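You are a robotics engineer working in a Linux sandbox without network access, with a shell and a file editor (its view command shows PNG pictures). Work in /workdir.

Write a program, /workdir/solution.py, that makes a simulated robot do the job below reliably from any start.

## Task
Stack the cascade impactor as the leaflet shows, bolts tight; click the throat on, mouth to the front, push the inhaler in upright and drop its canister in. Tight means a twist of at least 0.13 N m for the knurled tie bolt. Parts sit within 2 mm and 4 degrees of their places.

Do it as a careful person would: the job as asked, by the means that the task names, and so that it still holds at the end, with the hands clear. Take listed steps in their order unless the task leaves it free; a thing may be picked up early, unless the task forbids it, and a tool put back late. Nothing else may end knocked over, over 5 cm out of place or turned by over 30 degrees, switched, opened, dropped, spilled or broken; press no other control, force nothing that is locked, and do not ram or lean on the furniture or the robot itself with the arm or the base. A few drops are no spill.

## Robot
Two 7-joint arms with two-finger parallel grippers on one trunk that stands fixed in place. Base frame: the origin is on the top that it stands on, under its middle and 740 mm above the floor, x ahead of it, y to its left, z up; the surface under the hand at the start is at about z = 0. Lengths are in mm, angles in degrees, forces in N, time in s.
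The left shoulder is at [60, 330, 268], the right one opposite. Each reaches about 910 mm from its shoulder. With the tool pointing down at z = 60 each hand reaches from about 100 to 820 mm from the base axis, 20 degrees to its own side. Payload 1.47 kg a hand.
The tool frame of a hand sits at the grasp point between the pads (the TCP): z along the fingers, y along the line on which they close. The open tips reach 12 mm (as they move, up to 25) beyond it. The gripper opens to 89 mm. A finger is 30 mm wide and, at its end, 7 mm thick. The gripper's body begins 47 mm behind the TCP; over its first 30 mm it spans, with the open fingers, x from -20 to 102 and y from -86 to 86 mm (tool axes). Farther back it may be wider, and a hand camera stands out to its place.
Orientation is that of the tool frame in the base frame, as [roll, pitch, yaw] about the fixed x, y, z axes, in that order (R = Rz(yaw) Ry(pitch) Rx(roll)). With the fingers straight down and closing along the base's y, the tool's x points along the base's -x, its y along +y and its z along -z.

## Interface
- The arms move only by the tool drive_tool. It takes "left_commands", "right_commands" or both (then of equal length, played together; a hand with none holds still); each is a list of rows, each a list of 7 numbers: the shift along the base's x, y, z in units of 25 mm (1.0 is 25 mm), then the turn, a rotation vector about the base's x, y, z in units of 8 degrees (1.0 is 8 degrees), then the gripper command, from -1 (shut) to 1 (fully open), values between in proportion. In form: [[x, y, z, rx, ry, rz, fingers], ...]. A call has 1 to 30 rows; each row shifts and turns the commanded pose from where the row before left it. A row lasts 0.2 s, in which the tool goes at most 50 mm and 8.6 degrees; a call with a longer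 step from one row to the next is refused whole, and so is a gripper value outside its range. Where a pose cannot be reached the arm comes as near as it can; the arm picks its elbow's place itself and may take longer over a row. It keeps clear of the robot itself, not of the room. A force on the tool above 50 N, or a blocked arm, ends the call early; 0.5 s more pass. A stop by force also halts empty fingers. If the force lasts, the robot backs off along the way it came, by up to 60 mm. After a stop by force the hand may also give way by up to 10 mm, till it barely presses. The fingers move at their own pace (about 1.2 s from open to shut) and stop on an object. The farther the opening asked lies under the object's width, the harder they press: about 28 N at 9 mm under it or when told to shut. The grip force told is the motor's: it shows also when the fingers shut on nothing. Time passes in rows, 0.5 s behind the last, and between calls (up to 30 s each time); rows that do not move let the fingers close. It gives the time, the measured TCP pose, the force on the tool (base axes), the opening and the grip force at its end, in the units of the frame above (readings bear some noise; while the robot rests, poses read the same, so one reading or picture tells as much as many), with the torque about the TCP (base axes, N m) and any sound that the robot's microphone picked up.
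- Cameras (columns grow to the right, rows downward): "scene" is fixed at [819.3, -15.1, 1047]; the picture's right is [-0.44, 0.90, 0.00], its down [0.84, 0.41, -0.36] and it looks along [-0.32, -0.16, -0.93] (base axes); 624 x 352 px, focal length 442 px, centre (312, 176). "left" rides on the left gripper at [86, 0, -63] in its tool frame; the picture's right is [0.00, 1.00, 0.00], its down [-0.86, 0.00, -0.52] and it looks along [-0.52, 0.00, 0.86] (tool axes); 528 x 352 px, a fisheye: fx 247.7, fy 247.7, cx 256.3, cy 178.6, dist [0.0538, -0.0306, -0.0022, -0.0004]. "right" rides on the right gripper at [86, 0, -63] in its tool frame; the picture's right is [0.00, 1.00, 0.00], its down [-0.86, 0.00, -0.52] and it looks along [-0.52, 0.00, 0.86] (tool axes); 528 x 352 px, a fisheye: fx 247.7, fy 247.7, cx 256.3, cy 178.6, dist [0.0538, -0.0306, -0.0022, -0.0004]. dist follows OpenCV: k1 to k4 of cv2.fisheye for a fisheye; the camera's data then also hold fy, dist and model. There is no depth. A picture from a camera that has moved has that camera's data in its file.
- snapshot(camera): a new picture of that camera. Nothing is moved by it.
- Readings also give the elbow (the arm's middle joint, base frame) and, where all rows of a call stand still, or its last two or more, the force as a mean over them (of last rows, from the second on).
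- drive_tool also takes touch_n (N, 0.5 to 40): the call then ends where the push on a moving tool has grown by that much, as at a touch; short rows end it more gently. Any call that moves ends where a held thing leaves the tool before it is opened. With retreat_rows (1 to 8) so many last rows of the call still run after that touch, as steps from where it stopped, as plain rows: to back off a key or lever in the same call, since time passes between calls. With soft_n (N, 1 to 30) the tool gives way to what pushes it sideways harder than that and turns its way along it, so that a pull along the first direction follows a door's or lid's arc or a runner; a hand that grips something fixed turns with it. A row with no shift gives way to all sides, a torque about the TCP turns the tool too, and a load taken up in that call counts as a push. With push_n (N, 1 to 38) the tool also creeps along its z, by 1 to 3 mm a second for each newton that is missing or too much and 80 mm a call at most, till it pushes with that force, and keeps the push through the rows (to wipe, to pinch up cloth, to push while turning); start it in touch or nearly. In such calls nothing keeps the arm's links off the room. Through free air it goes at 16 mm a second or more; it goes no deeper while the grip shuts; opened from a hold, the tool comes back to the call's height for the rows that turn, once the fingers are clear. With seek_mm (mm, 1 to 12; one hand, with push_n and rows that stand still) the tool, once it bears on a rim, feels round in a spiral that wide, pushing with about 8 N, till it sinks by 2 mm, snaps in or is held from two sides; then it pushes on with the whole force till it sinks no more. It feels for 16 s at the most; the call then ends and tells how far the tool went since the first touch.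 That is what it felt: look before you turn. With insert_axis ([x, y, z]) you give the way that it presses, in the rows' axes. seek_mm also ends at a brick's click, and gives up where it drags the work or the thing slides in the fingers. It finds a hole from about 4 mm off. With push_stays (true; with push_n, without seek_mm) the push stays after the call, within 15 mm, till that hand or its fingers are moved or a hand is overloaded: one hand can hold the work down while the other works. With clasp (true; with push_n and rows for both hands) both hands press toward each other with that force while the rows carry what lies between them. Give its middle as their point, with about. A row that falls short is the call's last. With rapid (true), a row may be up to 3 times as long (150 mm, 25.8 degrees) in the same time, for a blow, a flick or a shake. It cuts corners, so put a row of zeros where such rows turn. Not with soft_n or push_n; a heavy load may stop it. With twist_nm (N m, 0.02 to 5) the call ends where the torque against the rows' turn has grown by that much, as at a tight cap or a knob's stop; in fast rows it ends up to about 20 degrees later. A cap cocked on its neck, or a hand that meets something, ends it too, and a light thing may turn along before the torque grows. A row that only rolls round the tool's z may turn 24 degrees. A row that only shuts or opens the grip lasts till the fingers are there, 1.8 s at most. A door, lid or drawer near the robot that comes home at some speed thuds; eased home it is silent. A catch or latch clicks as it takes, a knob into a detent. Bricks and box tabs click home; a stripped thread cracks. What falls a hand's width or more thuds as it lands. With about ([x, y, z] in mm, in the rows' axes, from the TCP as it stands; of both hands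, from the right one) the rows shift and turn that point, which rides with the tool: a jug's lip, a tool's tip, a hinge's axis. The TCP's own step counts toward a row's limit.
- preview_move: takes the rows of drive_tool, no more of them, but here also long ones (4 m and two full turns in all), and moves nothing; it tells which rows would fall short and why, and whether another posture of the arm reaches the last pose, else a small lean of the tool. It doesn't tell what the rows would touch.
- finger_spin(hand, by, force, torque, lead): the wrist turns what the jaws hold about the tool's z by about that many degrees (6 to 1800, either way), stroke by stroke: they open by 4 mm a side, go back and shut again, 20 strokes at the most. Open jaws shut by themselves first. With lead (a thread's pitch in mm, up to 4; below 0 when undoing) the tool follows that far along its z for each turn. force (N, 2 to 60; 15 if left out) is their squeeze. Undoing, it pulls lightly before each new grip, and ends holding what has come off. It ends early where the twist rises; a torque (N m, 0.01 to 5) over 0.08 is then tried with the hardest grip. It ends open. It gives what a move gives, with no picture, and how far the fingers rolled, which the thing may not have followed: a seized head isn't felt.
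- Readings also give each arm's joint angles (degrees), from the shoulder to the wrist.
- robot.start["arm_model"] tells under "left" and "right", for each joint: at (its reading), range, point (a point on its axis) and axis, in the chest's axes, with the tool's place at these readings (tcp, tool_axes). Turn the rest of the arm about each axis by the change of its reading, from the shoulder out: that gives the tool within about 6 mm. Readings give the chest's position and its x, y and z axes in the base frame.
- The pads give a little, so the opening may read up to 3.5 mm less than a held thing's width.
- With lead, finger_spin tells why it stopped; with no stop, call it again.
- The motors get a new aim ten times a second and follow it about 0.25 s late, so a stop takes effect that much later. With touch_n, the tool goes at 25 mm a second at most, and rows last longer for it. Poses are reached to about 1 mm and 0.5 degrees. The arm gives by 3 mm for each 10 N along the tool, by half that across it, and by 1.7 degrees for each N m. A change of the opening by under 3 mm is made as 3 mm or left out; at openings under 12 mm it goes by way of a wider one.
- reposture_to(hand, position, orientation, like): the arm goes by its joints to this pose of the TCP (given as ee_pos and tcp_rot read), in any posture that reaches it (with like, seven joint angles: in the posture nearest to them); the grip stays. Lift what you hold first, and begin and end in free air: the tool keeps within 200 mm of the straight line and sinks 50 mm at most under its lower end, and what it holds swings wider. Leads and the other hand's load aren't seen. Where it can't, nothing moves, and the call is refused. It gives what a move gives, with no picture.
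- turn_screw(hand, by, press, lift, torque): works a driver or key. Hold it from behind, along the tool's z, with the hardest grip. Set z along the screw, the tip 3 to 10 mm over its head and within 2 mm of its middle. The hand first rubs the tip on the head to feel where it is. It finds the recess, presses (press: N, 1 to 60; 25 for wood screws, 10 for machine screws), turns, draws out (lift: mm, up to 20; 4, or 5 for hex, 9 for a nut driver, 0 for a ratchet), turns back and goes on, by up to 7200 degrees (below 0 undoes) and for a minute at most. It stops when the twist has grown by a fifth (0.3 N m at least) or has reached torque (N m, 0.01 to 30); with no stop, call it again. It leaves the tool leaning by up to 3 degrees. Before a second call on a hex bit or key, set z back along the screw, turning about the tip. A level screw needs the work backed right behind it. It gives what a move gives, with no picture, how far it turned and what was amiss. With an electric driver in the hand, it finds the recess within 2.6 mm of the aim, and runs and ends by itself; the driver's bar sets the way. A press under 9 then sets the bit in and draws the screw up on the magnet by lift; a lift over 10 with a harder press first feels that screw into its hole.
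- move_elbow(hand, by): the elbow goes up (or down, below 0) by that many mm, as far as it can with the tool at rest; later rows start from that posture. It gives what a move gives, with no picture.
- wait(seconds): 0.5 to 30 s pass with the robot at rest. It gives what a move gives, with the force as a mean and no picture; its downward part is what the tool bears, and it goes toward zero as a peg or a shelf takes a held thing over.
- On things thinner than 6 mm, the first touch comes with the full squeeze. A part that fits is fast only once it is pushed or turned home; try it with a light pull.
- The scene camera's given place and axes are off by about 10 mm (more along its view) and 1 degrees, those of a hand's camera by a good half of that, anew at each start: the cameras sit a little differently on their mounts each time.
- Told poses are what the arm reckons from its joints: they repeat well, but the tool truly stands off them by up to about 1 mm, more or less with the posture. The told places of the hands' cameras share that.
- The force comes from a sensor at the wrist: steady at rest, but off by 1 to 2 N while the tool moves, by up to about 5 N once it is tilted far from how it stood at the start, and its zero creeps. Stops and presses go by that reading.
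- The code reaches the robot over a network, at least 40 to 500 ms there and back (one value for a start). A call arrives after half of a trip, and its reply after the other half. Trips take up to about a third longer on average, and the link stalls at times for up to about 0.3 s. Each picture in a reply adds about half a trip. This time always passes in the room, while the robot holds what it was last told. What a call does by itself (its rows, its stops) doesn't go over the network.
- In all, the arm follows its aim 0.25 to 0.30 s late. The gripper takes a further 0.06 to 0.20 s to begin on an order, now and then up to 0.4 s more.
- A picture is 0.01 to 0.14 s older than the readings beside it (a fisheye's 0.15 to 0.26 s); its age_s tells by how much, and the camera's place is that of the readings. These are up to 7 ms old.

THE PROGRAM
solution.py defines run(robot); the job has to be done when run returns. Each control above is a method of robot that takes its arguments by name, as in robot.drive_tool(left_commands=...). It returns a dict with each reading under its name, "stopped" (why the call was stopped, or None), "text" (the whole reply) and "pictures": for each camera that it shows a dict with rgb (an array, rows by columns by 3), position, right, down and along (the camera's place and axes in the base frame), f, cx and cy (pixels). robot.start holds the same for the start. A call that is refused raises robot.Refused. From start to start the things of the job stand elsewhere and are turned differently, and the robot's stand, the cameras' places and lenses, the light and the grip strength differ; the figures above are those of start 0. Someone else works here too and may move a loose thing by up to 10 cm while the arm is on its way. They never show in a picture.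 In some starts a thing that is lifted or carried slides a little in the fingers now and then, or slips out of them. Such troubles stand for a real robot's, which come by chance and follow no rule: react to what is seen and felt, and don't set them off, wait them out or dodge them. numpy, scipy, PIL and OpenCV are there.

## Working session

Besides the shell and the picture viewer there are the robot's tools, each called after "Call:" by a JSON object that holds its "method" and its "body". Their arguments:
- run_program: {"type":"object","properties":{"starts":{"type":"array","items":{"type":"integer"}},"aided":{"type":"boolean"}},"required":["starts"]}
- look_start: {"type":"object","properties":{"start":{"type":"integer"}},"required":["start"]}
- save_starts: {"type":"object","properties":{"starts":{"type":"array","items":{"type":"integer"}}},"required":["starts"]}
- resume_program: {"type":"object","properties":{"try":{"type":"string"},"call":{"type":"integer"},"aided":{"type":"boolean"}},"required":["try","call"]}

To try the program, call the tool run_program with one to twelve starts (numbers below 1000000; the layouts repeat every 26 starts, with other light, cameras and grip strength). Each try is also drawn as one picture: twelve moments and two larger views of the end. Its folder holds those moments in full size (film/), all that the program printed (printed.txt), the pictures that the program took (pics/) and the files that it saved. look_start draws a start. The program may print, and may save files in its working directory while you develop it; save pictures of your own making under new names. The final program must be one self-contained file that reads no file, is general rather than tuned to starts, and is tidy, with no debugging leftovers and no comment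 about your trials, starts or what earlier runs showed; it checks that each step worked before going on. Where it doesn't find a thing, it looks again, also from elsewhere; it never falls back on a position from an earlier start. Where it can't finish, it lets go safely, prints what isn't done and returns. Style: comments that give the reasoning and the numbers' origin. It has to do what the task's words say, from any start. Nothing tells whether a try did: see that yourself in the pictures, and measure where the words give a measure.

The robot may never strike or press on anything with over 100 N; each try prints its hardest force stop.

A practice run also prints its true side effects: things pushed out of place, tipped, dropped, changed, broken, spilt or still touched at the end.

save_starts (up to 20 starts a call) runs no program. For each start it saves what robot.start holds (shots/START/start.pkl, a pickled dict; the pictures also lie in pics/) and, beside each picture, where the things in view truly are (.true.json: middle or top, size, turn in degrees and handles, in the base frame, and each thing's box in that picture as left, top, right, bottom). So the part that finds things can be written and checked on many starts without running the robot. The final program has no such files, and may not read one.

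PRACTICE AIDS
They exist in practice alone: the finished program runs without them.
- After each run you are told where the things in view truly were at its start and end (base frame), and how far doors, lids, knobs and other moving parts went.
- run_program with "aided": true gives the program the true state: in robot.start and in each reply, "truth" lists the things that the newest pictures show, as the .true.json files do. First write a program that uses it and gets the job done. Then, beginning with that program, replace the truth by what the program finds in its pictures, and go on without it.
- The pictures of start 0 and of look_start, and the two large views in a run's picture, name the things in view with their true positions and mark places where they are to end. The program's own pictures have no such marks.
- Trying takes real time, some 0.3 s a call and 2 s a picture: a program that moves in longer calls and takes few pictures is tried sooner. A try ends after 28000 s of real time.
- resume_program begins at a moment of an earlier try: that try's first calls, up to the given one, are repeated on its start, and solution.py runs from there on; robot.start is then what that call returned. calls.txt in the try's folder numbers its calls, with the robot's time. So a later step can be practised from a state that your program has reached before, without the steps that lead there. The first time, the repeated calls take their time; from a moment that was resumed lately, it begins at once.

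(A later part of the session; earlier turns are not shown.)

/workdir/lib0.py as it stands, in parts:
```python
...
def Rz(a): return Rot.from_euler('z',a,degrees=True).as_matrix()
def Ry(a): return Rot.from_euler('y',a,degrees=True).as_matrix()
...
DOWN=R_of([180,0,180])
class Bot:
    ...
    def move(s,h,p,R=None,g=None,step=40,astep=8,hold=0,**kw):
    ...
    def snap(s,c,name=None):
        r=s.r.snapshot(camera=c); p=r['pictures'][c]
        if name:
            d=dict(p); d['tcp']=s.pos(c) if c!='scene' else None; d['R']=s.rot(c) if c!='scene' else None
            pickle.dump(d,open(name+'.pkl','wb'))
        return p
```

Call:
{"method": "run_program", "body": {"starts": [0]}}

```text
start 0: the program ran to its end; ended at 20 s after 16 calls; force stops 0; side effects: none; picture: runs/003_start0/film.png
truly, at the start (base frame, mm): impactor base middle [529.0, -98.0, 26.0], turned 75.0 degrees; black filter cassette middle [624.0, 190.0, 14.0], turned 95.0 degrees; purple impactor stage middle [448.0, -441.0, 19.0], turned 95.0 degrees; collection cup middle [629.0, 122.0, 14.0], turned 95.0 degrees; blue impactor stage middle [535.0, -433.0, 19.0], turned 95.0 degrees; collection cup middle [635.0, 55.0, 14.0], turned 95.0 degrees; green impactor stage middle [440.0, -355.0, 19.0], turned 95.0 degrees; collection cup middle [606.0, -256.0, 14.0], turned 95.0 degrees; yellow impactor stage middle [520.0, -262.0, 19.0], turned 95.0 degrees; collection cup middle [614.0, -340.0, 14.0], turned 95.0 degrees; orange impactor stage middle [433.0, -270.0, 19.0], turned 95.0 degrees; collection cup middle [621.0, -425.0, 14.0], turned 95.0 degrees; red impactor stage middle [527.0, -348.0, 19.0], turned 95.0 degrees; inlet cone middle [459.0,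 77.0, 26.0], turned 95.0 degrees; test inhaler middle [557.0, 61.0, 36.0], turned 95.0 degrees; test canister middle [553.0, 158.0, 36.0], turned 95.0 degrees
truly, at the end (base frame, mm): impactor base middle [529.0, -98.0, 26.0], turned 75.0 degrees; black filter cassette middle [624.0, 190.0, 14.0], turned 95.0 degrees; purple impactor stage middle [448.0, -441.0, 19.0], turned 95.0 degrees; collection cup middle [629.0, 122.0, 14.0], turned 95.0 degrees; blue impactor stage middle [535.0, -433.0, 19.0], turned 95.0 degrees; collection cup middle [635.0, 55.0, 14.0], turned 95.0 degrees; green impactor stage middle [440.0, -355.0, 19.0], turned 95.0 degrees; collection cup middle [606.0, -256.0, 14.0], turned 95.0 degrees; yellow impactor stage middle [520.0, -262.0, 19.0], turned 95.0 degrees; collection cup middle [614.0, -340.0, 14.0], turned 95.0 degrees; orange impactor stage middle [433.0, -270.0, 19.0], turned 95.0 degrees; collection cup middle [621.0, -425.0, 14.0], turned 95.0 degrees; red impactor stage middle [527.0, -348.0, 19.0], turned 95.0 degrees; inlet cone middle [459.0, 77.0, 26.0], turned 95.0 degrees; test inhaler middle [557.0, 61.0, 36.0], turned 95.0 degrees; test canister middle [553.0, 158.0, 36.0], turned 95.0 degrees
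[52.7, -11.3, -46.4, 108.3, -8.4, 79.9, 7.5]
right_elbow: [77.1, -370.9, 561.9]
right joints allow a turn about the tool's z of: [170.0, -230.0]
chest position: [0.1, 0.0, 267.9]
chest axes: [[1.0, -0.0001, 0.0], [0.0001, 1.0, 0.0], [0.0, 0.0, 1.0]]
taken
clock: 10.6
left_ee_pos: [461.7, 33.5, 275.0]
left_tcp_rot: [180.0, 0.0, 180.0]
left_force: [0.3, 0.0, -0.1]
left_ft_torque: [0.0, 0.04, 0.0]
left_opening: 88.8
left_grip_force: 0.0
left_joint angles: [23.7, 4.3, 13.3, 104.2, -1.0, 71.7, -142.7]
left_elbow: [121.9, 290.0, 555.9]
right_ee_pos: [399.3, -400.5, 199.8]
right_tcp_rot: [-180.0, 25.1, 1.1]
right_force: [-1.2, 0.0, 0.1]
right_ft_torque: [-0.01, -0.18, 0.0]
right_opening: 88.8
right_grip_force: 0.1
right_joint angles: [46.1, -2.3, -54.3, 121.8, -5.7, 84.4, -7.1]
right_elbow: [104.0, -346.1, 562.0]
right joints allow a turn about the tool's z of: [180.0, -240.0]
chest position: [0.1, 0.0, 267.9]
chest axes: [[1.0, 0.0, 0.0], [0.0, 1.0, 0.0], [0.0, 0.0, 1.0]]
clock: 12.4
left_ee_pos: [461.7, 33.5, 275.0]
left_tcp_rot: [180.0, 0.0, 180.0]
left_force: [0.0, -0.1, -0.1]
left_ft_torque: [0.01, 0.0, 0.0]
left_opening: 88.8
left_grip_force: 0.1
left_joint angles: [23.7, 4.3, 13.3, 104.1, -1.0, 71.7, -142.8]
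left_elbow: [121.9, 290.0, 555.9]
right_ee_pos: [399.6, -319.6, 200.5]
right_tcp_rot: [179.8, 25.0, 1.1]
right_force: [-1.0, 0.1, -0.1]
right_ft_torque: [0.0, -0.13, 0.0]
right_opening: 88.8
right_grip_force: 0.1
right_joint angles: [49.9, -3.4, -47.4, 122.8, -1.9, 84.6, 2.6]
right_elbow: [101.0, -340.9, 563.1]
right joints allow a turn about the tool's z of: [170.0, -250.0]
chest position: [0.1, 0.0, 267.9]
chest axes: [[1.0, 0.0, 0.0], [0.0, 1.0, 0.0], [0.0, 0.0, 1.0]]
clock: 14.1
left_ee_pos: [461.7, 33.5, 274.9]
left_tcp_rot: [180.0, -0.1, 180.0]
left_force: [-0.1, 0.2, 0.0]
left_ft_torque: [-0.03, -0.02, 0.0]
left_opening: 88.8
left_grip_force: 0.0
left_joint angles: [23.7, 4.3, 13.3, 104.1, -1.0, 71.7, -142.7]
left_elbow: [121.9, 290.0, 555.9]
right_ee_pos: [400.0, -240.1, 199.8]
right_tcp_rot: [179.8, 25.0, 1.1]
right_force: [-1.2, 0.4, 0.1]
right_ft_torque: [-0.05, -0.18, 0.03]
right_opening: 88.8
right_grip_force: 0.1
right_joint angles: [53.5, -0.6, -41.5, 120.8, 4.0, 84.4, 9.7]
right_elbow: [110.0, -322.0, 561.1]
right joints allow a turn about the tool's z of: [160.0, -180.0]
chest position: [0.1, 0.0, 267.9]
chest axes: [[1.0, 0.0, 0.0], [0.0, 1.0, 0.0], [0.0, 0.0, 1.0]]
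[410.1, -240.5, 129.6]
[409.4, -320.7, 130.0]
[409.4, -400.9, 129.6]
```

```bash
cd /workdir; ls runs/003_start0 runs/003_start0/*/; cat runs/003_start0/calls.txt; head -30 runs/003_start0/printed.txt; cat > vt.py <<'EOF'
import pickle,cv2,numpy as np,sys,glob
def load(f): return pickle.load(open(f,'rb'))
def undist(p,f=400,W=1000,H=800,Rv=None):
    u,v=np.meshgrid(np.arange(W)-W/2,np.arange(H)-H/2)
    d=np.stack([u/f,v/f,np.ones_like(u)],-1)
    if Rv is not None: d=d@Rv.T
    r=np.hypot(d[...,0],d[...,1]); th=np.arctan2(r,d[...,2]); k=p['dist']
    td=th*(1+k[0]*th**2+k[1]*th**4+k[2]*th**6+k[3]*th**8)/np.maximum(r,1e-9)
    return cv2.remap(p['rgb'][:,:,::-1],(p['cx']+p['f']*td*d[...,0]).astype('f4'),(p['cy']+p['fy']*td*d[...,1]).astype('f4'),cv2.INTER_CUBIC)
def big(p,k=3): return cv2.resize(p['rgb'][:,:,::-1],None,fx=k,fy=k,interpolation=cv2.INTER_CUBIC)
EOF
python3 -c "
from vt import *
f=glob.glob('runs/003_start0/**/leaf*.pkl',recursive=True);print(f)
import os
d=os.path.dirname(f[0])
cv2.imwrite('v/a.png',np.vstack([np.hstack([big(load(d+'/%s%d.pkl'%(a,y)),1.2) for y in (400,320,240)]) for a in ('leaf','leafb')]))
"
```

```text
runs/003_start0:
calls.txt
film
film.png
leaf240.pkl
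leaf320.pkl
leaf400.pkl
leafb240.pkl
leafb320.pkl
leafb400.pkl
pics
printed.txt
solution.py

runs/003_start0/film/:
00_0s.png
01_0s.png
02_8s.png
03_8s.png
04_8s.png
05_14s.png
06_14s.png
07_19s.png
08_19s.png
09_19s.png
10_20s.png
11_20s.png

runs/003_start0/pics/:
000_left.json
000_left.png
000_right.json
000_right.png
000_scene.json
000_scene.png
005_right.json
005_right.png
007_right.json
007_right.png
009_right.json
009_right.png
012_right.json
012_right.png
014_right.json
014_right.png
016_right.json
016_right.png
019_right.json
019_right.png
1 1.7 s drive_tool
2 5.0 s drive_tool
3 8.2 s drive_tool
4 8.5 s snapshot
5 10.6 s drive_tool
6 10.9 s snapshot
7 12.4 s drive_tool
8 12.7 s snapshot
9 14.1 s drive_tool
10 14.4 s snapshot
11 15.9 s drive_tool
12 16.2 s snapshot
13 17.6 s drive_tool
14 17.9 s snapshot
15 19.2 s drive_tool
16 19.6 s snapshot
clock: 1.7
left_ee_pos: [461.7, 33.4, 275.0]
left_tcp_rot: [180.0, 0.0, 180.0]
left_force: [0.1, 0.0, 0.1]
left_ft_torque: [0.01, 0.01, 0.0]
left_opening: 88.8
left_grip_force: 0.2
left_joint angles: [23.7, 4.3, 13.3, 104.2, -1.0, 71.7, -142.8]
left_elbow: [121.9, 290.0, 555.9]
right_ee_pos: [499.8, -320.1, 330.2]
right_tcp_rot: [-180.0, -0.2, 179.9]
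right_force: [0.1, 0.0, 0.2]
right_ft_torque: [0.0, 0.02, 0.0]
right_opening: 88.8
right_grip_force: 0.0
right_joint angles: [86.7, -29.8, -67.5, 106.8, -27.3, 86.2, -155.7]
right_elbow: [101.0, -460.9, 532.0]
right joints allow a turn about the tool's z of: [350.0, -50.0]
chest position: [0.1, 0.0, 267.9]
chest axes: [[1.0, 0.0, 0.0], [0.0, 1.0, 0.0], [0.0, 0.0, 1.0]] dict_keys(['stopped', 'text', 'clock', 'left_ee_pos', 'left_tcp_rot', 'left_force', 'left_ft_torque', 'left_opening', 'left_grip_force', 'left_joint angles', 'left_elbow', 'right_ee_pos', 'right_tcp_rot', 'right_force', 'right_ft_torque', 'right_opening', 'right_grip_force', 'right_joint angles', 'right_elbow', "right joints allow a turn about the tool's z of", 'chest position', 'chest axes', 'pictures']) dict_keys([])
clock: 5.0
left_ee_pos: [461.7, 33.5, 275.0]
left_tcp_rot: [180.0, 0.0, 180.0]
left_force: [0.0, 0.0, 0.0]
left_ft_torque: [0.0, 0.0, 0.0]
left_opening: 88.8
left_grip_force: 0.2
left_joint angles: [23.7, 4.3, 13.3, 104.1, -1.0, 71.7, -142.8]
left_elbow: [121.9, 290.0, 555.9]
right_ee_pos: [500.0, -320.4, 329.7]
['runs/003_start0/leaf320.pkl', 'runs/003_start0/leaf400.pkl', 'runs/003_start0/leafb320.pkl', 'runs/003_start0/leafb240.pkl', 'runs/003_start0/leafb400.pkl', 'runs/003_start0/leaf240.pkl']
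```

View /workdir/v/a.png

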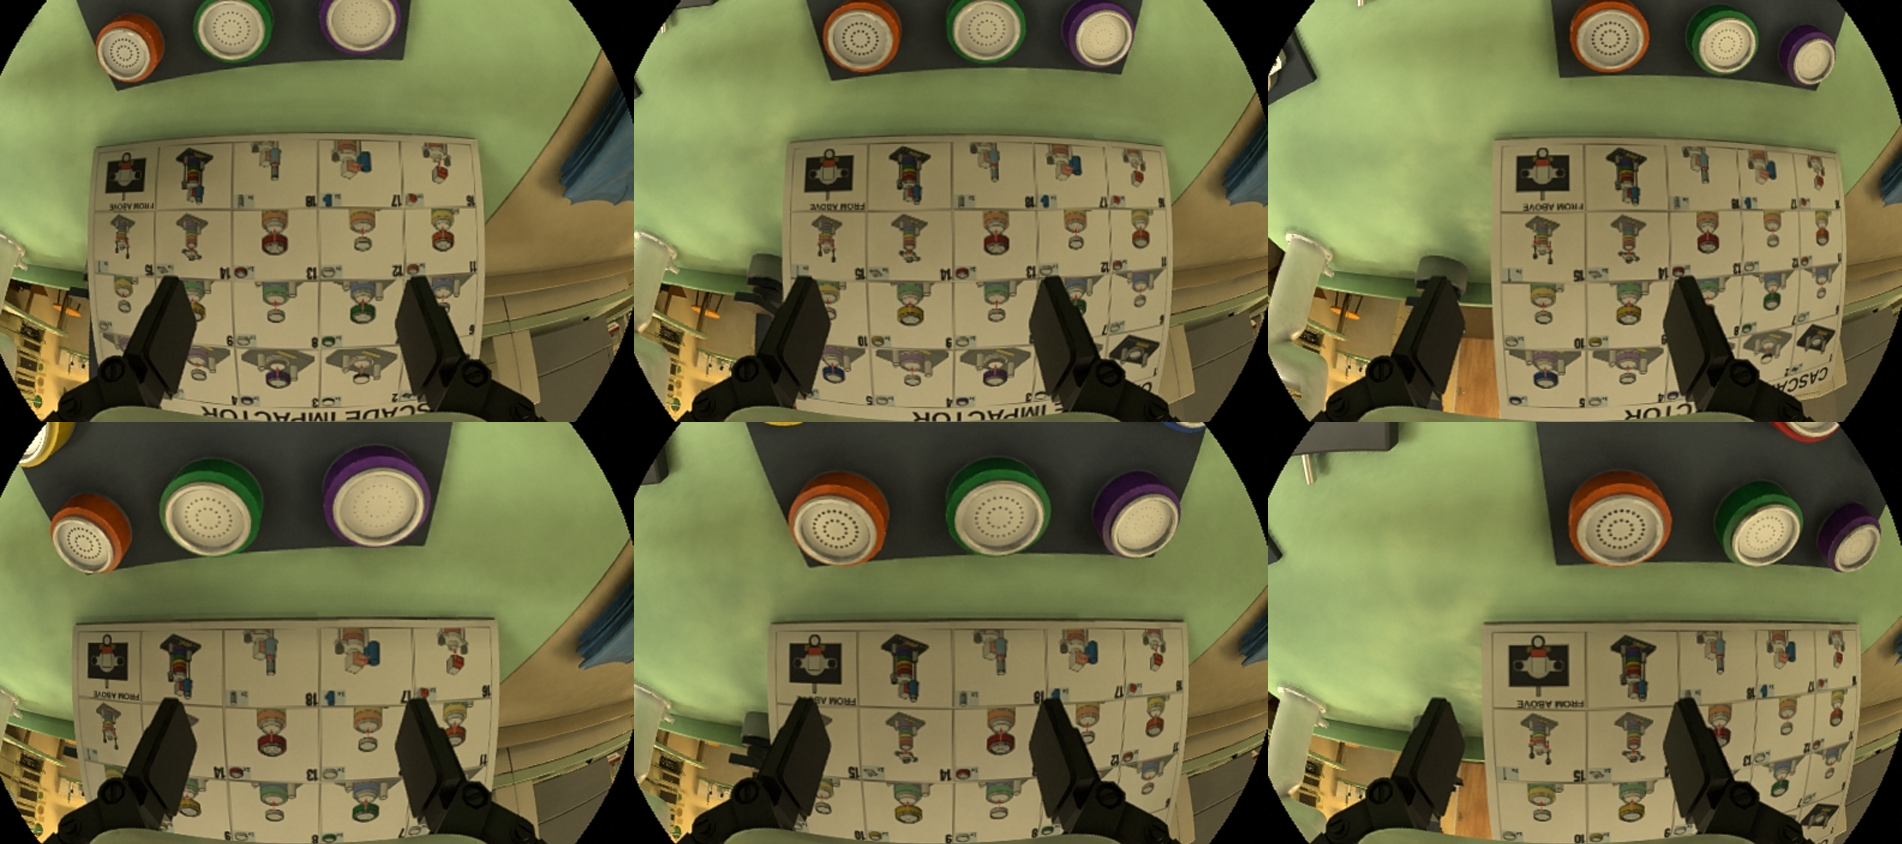

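```bash
cd /workdir; cat >> vt.py <<'EOF'
def ray(p,u,v):
    x=(np.asarray(u,float)-p['cx'])/p['f']; y=(np.asarray(v,float)-p['cy'])/p.get('fy',p['f'])
    if 'dist' in p:
        td=np.hypot(x,y); th=td.copy(); k=p['dist']
        for _ in range(20): th=td/(1+k[0]*th**2+k[1]*th**4+k[2]*th**6+k[3]*th**8)
        s=np.sin(th)/np.maximum(td,1e-9); d=np.stack([x*s,y*s,np.cos(th)],-1)
    else:
        d=np.stack([x,y,np.ones_like(x)],-1); d/=np.linalg.norm(d,axis=-1,keepdims=True)
    return d@np.array([p['right'],p['down'],p['along']])
def proj(p,X):
    d=(np.asarray(X,float)-p['position'])@np.array([p['right'],p['down'],p['along']]).T
    if 'dist' in p:
        r=np.hypot(d[...,0],d[...,1]); th=np.arctan2(r,d[...,2]); k=p['dist']
        td=th*(1+k[0]*th**2+k[1]*th**4+k[2]*th**6+k[3]*th**8)/np.maximum(r,1e-9)
    else: td=1/d[...,2]
    return np.stack([p['cx']+p['f']*td*d[...,0],p['cy']+p.get('fy',p['f'])*td*d[...,1]],-1)
def onz(p,u,v,z):
    d=ray(p,u,v); return p['position']+d*((z-p['position'][2])/d[...,2])[...,None]
def tri(obs):
    A=np.zeros((3,3)); b=np.zeros(3)
    for p,u,v in obs:
        d=ray(p,u,v); M=np.eye(3)-np.outer(d,d); A+=M; b+=M@p['position']
    return np.linalg.solve(A,b)
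def plane(p,o,a,b,W,H,res):
    u,v=np.meshgrid((np.arange(W)-W/2)*res,(np.arange(H)-H/2)*res)
    q=proj(p,np.array(o)+u[...,None]*np.array(a)+v[...,None]*np.array(b)).astype('f4')
    return cv2.remap(p['rgb'][:,:,::-1],q[...,0],q[...,1],cv2.INTER_CUBIC)
def grid(ims,n):
    ims=list(ims)
    while len(ims)%n: ims.append(ims[0]*0)
    return np.vstack([np.hstack(ims[k:k+n]) for k in range(0,len(ims),n)])
EOF
python3 -c "
from vt import *
d='runs/003_start0/'
P=[load(d+'leaf%d.pkl'%y) for y in (400,320,240)]
s=cv2.SIFT_create()
F=[s.detectAndCompute(big(p,2),None) for p in P]
X=[]
for a,b in ((0,1),(1,2),(0,2)):
  for m,n in cv2.BFMatcher().knnMatch(F[a][1],F[b][1],k=2):
    if m.distance<.7*n.distance:
        ua=np.array(F[a][0][m.queryIdx].pt)/2-.25; ub=np.array(F[b][0][m.trainIdx].pt)/2-.25
        x=tri([(P[a],*ua),(P[b],*ub)])
        if np.linalg.norm(proj(P[a],x)-ua)<1 and 100<x[0]<390 and -10<x[2]<300: X.append(x)
X=np.array(X);print(len(X),X.min(0),X.max(0))
for t in (50,20,10,5,3):
    c=X.mean(0);n=np.linalg.svd(X-c)[2][2];X=X[abs((X-c)@n)<t]
print(c,n,len(X),X.min(0),X.max(0))
print(onz(P[0],96/1.2,147/1.2,0),onz(P[0],478/1.2,139/1.2,0))
"
```

```text
708 [ 168.67246784 -763.86000799    3.05145032] [ 378.30769758 -177.89271091  249.65787276]
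[ 257.56179322 -356.46226935  102.05415466] [0.87345589 0.00269429 0.48689584] 604 [ 172.64248878 -602.03742408    3.05145032] [ 313.4455228  -177.89271091  249.65787276]
[ 308.21207805 -161.02430597    0.        ] [ 321.54211641 -582.13713276    0.        ]
```

```bash
cd /workdir; cat > main.py <<'EOF'
def run(robot):
    b=Bot(robot)
    r=b.move('right',[500,-320,330])
    r=b.move('right',[500,-320,330],Rz(-179)@DOWN)
    c=np.array([257.6,0,102]); n=np.array([.873,0,.487]); u=np.array([-.487,0,.873])
    R=Rz(-179)@Ry(-40)@DOWN
    b.move('right',c+n*150+u*150+[0,-320,0],R)
    k=0
    for s,ys in ((175,(-220,-300,-380,-460,-530)),(110,(-530,-460,-380,-300,-220)),(45,(-220,-300,-380,-460,-530))):
        for y in ys:
            r=b.move('right',c+n*35+u*s+[0,y,0],R,hold=1); print(r['right_ee_pos'],r['stopped'])
            b.snap('right','leaf%02d'%k); k+=1
    R=Rz(-179)@Ry(-10)@DOWN
    for y in (-530,-460,-380,-300,-220):
        r=b.move('right',c+n*40+u*-30+[0,y,0],R,hold=1); print(r['right_ee_pos'],r['stopped'])
        b.snap('right','leaf%02d'%k); k+=1
EOF
cat lib0.py main.py > solution.py
```

```text
(no output)
```

Call:
{"method": "run_program", "body": {"starts": [0]}}

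```text
start 0: the program ran to its end; ended at 48 s after 43 calls; force stops 0; side effects: none; picture: runs/004_start0/film.png
truly, at the start (base frame, mm): impactor base middle [529.0, -98.0, 26.0], turned 75.0 degrees; black filter cassette middle [624.0, 190.0, 14.0], turned 95.0 degrees; purple impactor stage middle [448.0, -441.0, 19.0], turned 95.0 degrees; collection cup middle [629.0, 122.0, 14.0], turned 95.0 degrees; blue impactor stage middle [535.0, -433.0, 19.0], turned 95.0 degrees; collection cup middle [635.0, 55.0, 14.0], turned 95.0 degrees; green impactor stage middle [440.0, -355.0, 19.0], turned 95.0 degrees; collection cup middle [606.0, -256.0, 14.0], turned 95.0 degrees; yellow impactor stage middle [520.0, -262.0, 19.0], turned 95.0 degrees; collection cup middle [614.0, -340.0, 14.0], turned 95.0 degrees; orange impactor stage middle [433.0, -270.0, 19.0], turned 95.0 degrees; collection cup middle [621.0, -425.0, 14.0], turned 95.0 degrees; red impactor stage middle [527.0, -348.0, 19.0], turned 95.0 degrees; inlet cone middle [459.0, 77.0, 26.0], turned 95.0 degrees; test inhaler middle [557.0, 61.0, 36.0], turned 95.0 degrees; test canister middle [553.0, 158.0, 36.0], turned 95.0 degrees
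truly, at the end (base frame, mm): impactor base middle [529.0, -98.0, 26.0], turned 75.0 degrees; black filter cassette middle [624.0, 190.0, 14.0], turned 95.0 degrees; purple impactor stage middle [448.0, -441.0, 19.0], turned 95.0 degrees; collection cup middle [629.0, 122.0, 14.0], turned 95.0 degrees; blue impactor stage middle [535.0, -433.0, 19.0], turned 95.0 degrees; collection cup middle [635.0, 55.0, 14.0], turned 95.0 degrees; green impactor stage middle [440.0, -355.0, 19.0], turned 95.0 degrees; collection cup middle [606.0, -256.0, 14.0], turned 95.0 degrees; yellow impactor stage middle [520.0, -262.0, 19.0], turned 95.0 degrees; collection cup middle [614.0, -340.0, 14.0], turned 95.0 degrees; orange impactor stage middle [433.0, -270.0, 19.0], turned 95.0 degrees; collection cup middle [621.0, -425.0, 14.0], turned 95.0 degrees; red impactor stage middle [527.0, -348.0, 19.0], turned 95.0 degrees; inlet cone middle [459.0, 77.0, 26.0], turned 95.0 degrees; test inhaler middle [557.0, 61.0, 36.0], turned 95.0 degrees; test canister middle [553.0, 158.0, 36.0], turned 95.0 degrees
[202.8, -220.3, 271.8] None
[202.6, -300.2, 271.7] None
[203.0, -380.8, 272.1] None
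[203.1, -460.2, 272.0] None
[202.7, -530.7, 271.9] None
[234.2, -530.2, 215.3] None
[234.6, -460.3, 215.1] None
[233.7, -380.1, 215.2] None
[234.4, -300.2, 215.2] None
[234.6, -219.7, 214.9] None
[266.8, -220.8, 158.7] None
[266.3, -300.7, 157.9] None
[266.1, -380.8, 158.3] None
[266.6, -460.4, 158.2] None
[266.4, -530.4, 158.9] None
[307.0, -530.7, 95.2] None
[306.9, -459.9, 94.9] None
[306.9, -379.9, 95.4] None
[306.3, -300.0, 94.8] None
[306.9, -219.8, 94.7] None
```

```bash
cd /workdir; python3 -c "
from vt import *
d='runs/004_start0/'
P=[load(d+'leaf%02d.pkl'%k) for k in range(20)]
c=np.array([257.6,-371,102]); n=np.array([.873,0,.487]); u=np.array([-.487,0,.873])
W,H,res=1900,1360,.225
o=c+u*33
uu,vv=np.meshgrid((np.arange(W)-W/2)*res,(np.arange(H)-H/2)*res)
X=o+uu[...,None]*np.array([0,1,0])-vv[...,None]*u
best=np.full((H,W),1e9);out=np.zeros((H,W,3),'u1')
for p in P:
    q=proj(p,X).astype('f4'); im=cv2.remap(p['rgb'][:,:,::-1],q[...,0],q[...,1],cv2.INTER_CUBIC)
    D=X-p['position'];dist=np.linalg.norm(D,axis=-1); sc=dist/np.sqrt(np.maximum(-(D@n)/dist,.01))
    bad=(q[...,1]<3)|(q[...,1]>335)|(abs(q[...,0]-256)>220)|((q[...,1]>220)&(abs(q[...,0]-250)>75))
    sc[bad]=1e9
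    m=sc<best;out[m]=im[m];best[m]=sc[m]
cv2.imwrite('v/leaflet.png',np.clip(out*1.35,0,255).astype('u1'))
"
```

```text
(no output)
```

View /workdir/v/leaflet.png

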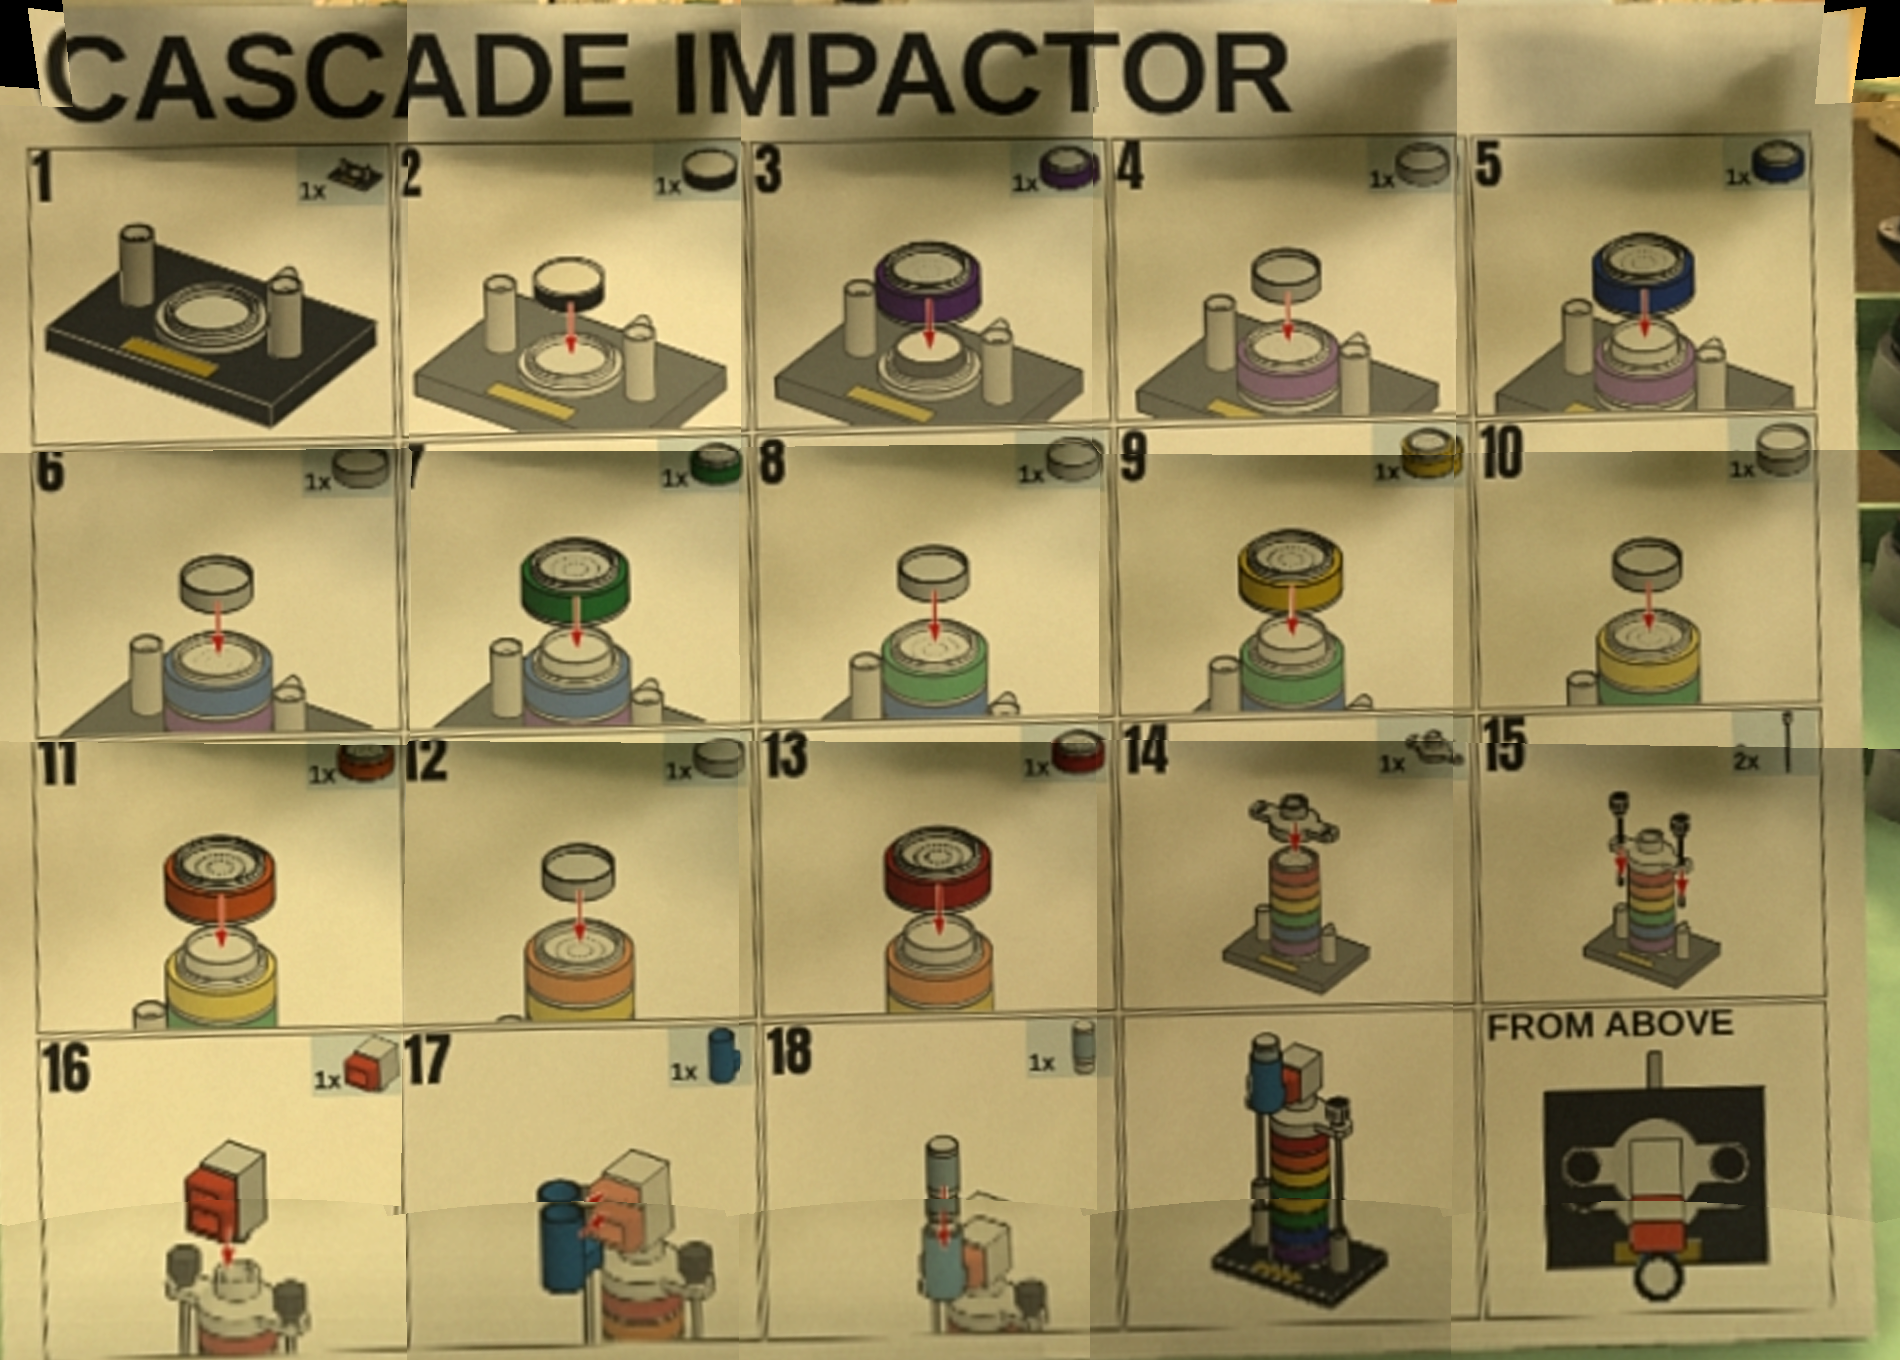

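```bash
cd /workdir; python3 -c "
from vt import *
d='runs/004_start0/'
P=[load(d+'leaf%02d.pkl'%k) for k in range(15,20)]
c=np.array([257.6,-371,102]); n=np.array([.873,0,.487]); u=np.array([-.487,0,.873])
ims=[plane(p,c+u*-83+[0,y+371,0],[0,1,0],-u,380,380,.2) for p,y in zip(P,(-535,-452,-371,-290,-210))]
cv2.imwrite('v/a.png',np.clip(np.hstack(ims)*1.4,0,255).astype('u1'))
s=load('shots/0/start.pkl')['pictures']
print(tri([(s['left'],452,115),(s['scene'],1472/3,676/3)]),tri([(s['left'],439,160),(s['scene'],1453/3,751/3)]),tri([(s['left'],374,100),(s['scene'],1362/3,668/3)]))
"
cat > main.py <<'EOF'
CAM=np.array([86,0,-63.])
def look(b,h,T,dist,yaw,pitch,name,off=0):
    # pitch: tilt of the line of sight from straight down
    R=Rz(yaw)@Ry(-(pitch-31.3+off))@DOWN
    al=Rz(yaw)@Ry(-pitch)@np.array([0,0,-1.])
    p=np.array(T)-al*dist-R@CAM
    q=b.P[h].copy()
    if np.linalg.norm(q-p)>30 or np.abs(R-b.R[h]).max()>.2:
        z=max(230,p[2],q[2])
        b.move(h,[q[0],q[1],z]); b.move(h,[p[0],p[1],z],R)
    r=b.move(h,p,R,hold=1); print(name,p.round(),r[h+'_ee_pos'],r[h+'_joint angles'])
    b.snap(h,name)
def run(robot):
    b=Bot(robot)
    h='left'
    B=[529,-98,20]
    look(b,h,B,150,0,0,'base0',10)
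    look(b,h,B,170,0,40,'base1')
    look(b,h,B,170,-60,50,'base2')
    look(b,h,B,170,-150,45,'base3')
    look(b,h,[459,77,30],130,0,0,'cone0',10)
    look(b,h,[459,77,30],170,0,50,'cone1')
    look(b,h,[557,61,40],140,0,0,'inh0',10)
    look(b,h,[557,61,40],170,0,50,'inh1')
    look(b,h,[553,158,40],140,0,0,'can0',10)
    look(b,h,[625,130,20],130,0,0,'cups0',10)
    look(b,h,[625,160,20],160,-150,50,'cups1')
    look(b,h,[555,110,40],190,-170,60,'can1')
    look(b,h,[465,160,40],250,-170,50,'thr1')
    look(b,h,[465,160,40],230,0,0,'thr0',10)
    look(b,h,[465,220,80],260,0,60,'bolt1')
    look(b,h,[490,235,140],130,0,0,'bolt0',10)
EOF
cat lib0.py main.py > solution.py
```

```text
[427.08280091 224.20740619 134.65083818] [482.04120604 232.45559472 125.58700837] [433.90148783 164.0724484   67.41584174]
```

View /workdir/v/a.png

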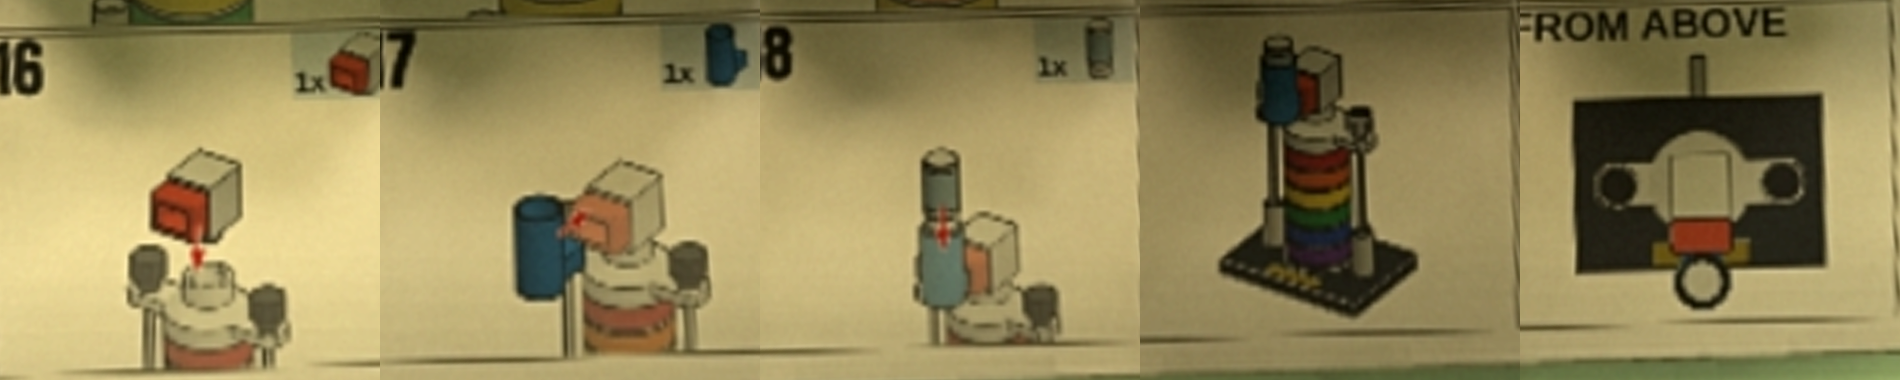

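```bash
cd /workdir; sed -i 's/\[465,160,40\]/[440,164,40]/; s/\[465,220,80\]/[455,228,80]/; s/\[490,235,140\]/[455,228,135]/' main.py; cat lib0.py main.py > solution.py
```

```text
(no output)
```

Call:
{"method": "run_program", "body": {"starts": [0]}}

```text
start 0: the program ran to its end; ended at 98 s after 64 calls; force stops 0; side effects: none; picture: runs/005_start0/film.png
truly, at the start (base frame, mm): impactor base middle [529.0, -98.0, 26.0], turned 75.0 degrees; black filter cassette middle [624.0, 190.0, 14.0], turned 95.0 degrees; purple impactor stage middle [448.0, -441.0, 19.0], turned 95.0 degrees; collection cup middle [629.0, 122.0, 14.0], turned 95.0 degrees; blue impactor stage middle [535.0, -433.0, 19.0], turned 95.0 degrees; collection cup middle [635.0, 55.0, 14.0], turned 95.0 degrees; green impactor stage middle [440.0, -355.0, 19.0], turned 95.0 degrees; collection cup middle [606.0, -256.0, 14.0], turned 95.0 degrees; yellow impactor stage middle [520.0, -262.0, 19.0], turned 95.0 degrees; collection cup middle [614.0, -340.0, 14.0], turned 95.0 degrees; orange impactor stage middle [433.0, -270.0, 19.0], turned 95.0 degrees; collection cup middle [621.0, -425.0, 14.0], turned 95.0 degrees; red impactor stage middle [527.0, -348.0, 19.0], turned 95.0 degrees; inlet cone middle [459.0, 77.0, 26.0], turned 95.0 degrees; test inhaler middle [557.0, 61.0, 36.0], turned 95.0 degrees; test canister middle [553.0, 158.0, 36.0], turned 95.0 degrees
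truly, at the end (base frame, mm): impactor base middle [529.0, -98.0, 26.0], turned 75.0 degrees; black filter cassette middle [624.0, 190.0, 14.0], turned 95.0 degrees; purple impactor stage middle [448.0, -441.0, 19.0], turned 95.0 degrees; collection cup middle [629.0, 122.0, 14.0], turned 95.0 degrees; blue impactor stage middle [535.0, -433.0, 19.0], turned 95.0 degrees; collection cup middle [635.0, 55.0, 14.0], turned 95.0 degrees; green impactor stage middle [440.0, -355.0, 19.0], turned 95.0 degrees; collection cup middle [606.0, -256.0, 14.0], turned 95.0 degrees; yellow impactor stage middle [520.0, -262.0, 19.0], turned 95.0 degrees; collection cup middle [614.0, -340.0, 14.0], turned 95.0 degrees; orange impactor stage middle [433.0, -270.0, 19.0], turned 95.0 degrees; collection cup middle [621.0, -425.0, 14.0], turned 95.0 degrees; red impactor stage middle [527.0, -348.0, 19.0], turned 95.0 degrees; inlet cone middle [459.0, 77.0, 26.0], turned 95.0 degrees; test inhaler middle [557.0, 61.0, 36.0], turned 95.0 degrees; test canister middle [553.0, 158.0, 36.0], turned 95.0 degrees
base0 [586. -98.  80.] [544.5, -54.4, 79.4] [27.1, 49.1, 13.2, 69.2, -1.3, 74.1, -142.5]
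base1 [514. -98. 101.] [472.9, -55.1, 100.0] [34.4, 21.4, 11.9, 115.1, -26.8, 35.7, -114.0]
base2 [515. -73.  97.] [473.8, -29.8, 96.9] [-37.0, 65.0, 82.2, 124.2, -85.6, 47.0, -150.8]
base3 [548. -87.  99.] [480.7, -33.0, 98.3] [-36.4, 95.5, 96.2, 119.2, -94.4, 73.7, -175.3]
cone0 [516.  77.  70.] [447.9, 130.6, 69.6] [-20.2, 67.4, 75.3, 93.2, -52.9, 108.1, -47.7]
cone1 [430.  77. 107.] [362.0, 131.0, 106.7] [-41.0, 45.8, 96.0, 137.3, -64.8, 86.5, -14.1]
inh0 [614.  61.  90.] [545.7, 114.1, 89.5] [-1.6, 70.3, 66.5, 58.9, -55.7, 116.9, -63.6]
inh1 [528.  61. 117.] [460.3, 114.3, 117.1] [-31.1, 46.3, 83.8, 120.5, -68.1, 86.9, -24.4]
can0 [610. 158.  90.] [541.6, 211.7, 89.2] [-20.0, 65.3, 69.3, 77.7, -57.0, 112.6, -65.3]
cups0 [682. 130.  60.] [590.8, 192.1, 59.5] [-6.6, 73.5, 64.3, 55.4, -61.8, 115.4, -73.0]
cups1 [643. 170.  91.] [557.5, 225.5, 213.2] [-53.8, 105.0, 124.0, 115.2, -88.8, 109.2, -175.4]
can1 [613. 120. 121.] [549.5, 213.5, 312.9] [-33.0, 103.1, 146.6, 100.5, -90.6, 130.6, -175.5]
thr1 [528. 180. 169.] [464.2, 272.5, 334.7] [-52.9, 103.5, 147.1, 121.7, -77.6, 125.6, -172.2]
thr0 [497. 164. 180.] [432.4, 257.7, 345.8] [-23.8, 45.9, 70.9, 63.9, -24.1, 146.9, -29.4]
bolt1 [336. 228. 196.] [271.5, 321.0, 362.2] [-99.7, 58.7, 152.7, 129.2, -32.9, 120.5, -11.7]
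bolt0 [512. 228. 175.] [447.8, 321.8, 341.3] [-28.8, 44.5, 68.2, 64.2, -31.4, 147.4, -41.2]
```

```bash
cd /workdir; python3 -c "
from vt import *
d='runs/005_start0/'
N='base0 base1 base2 base3 cone0 cone1 inh0 inh1 can0'.split()
cv2.imwrite('v/a.png',grid([big(load(d+n+'.pkl'),1.2) for n in N],3))
"
```

```text
(no output)
```

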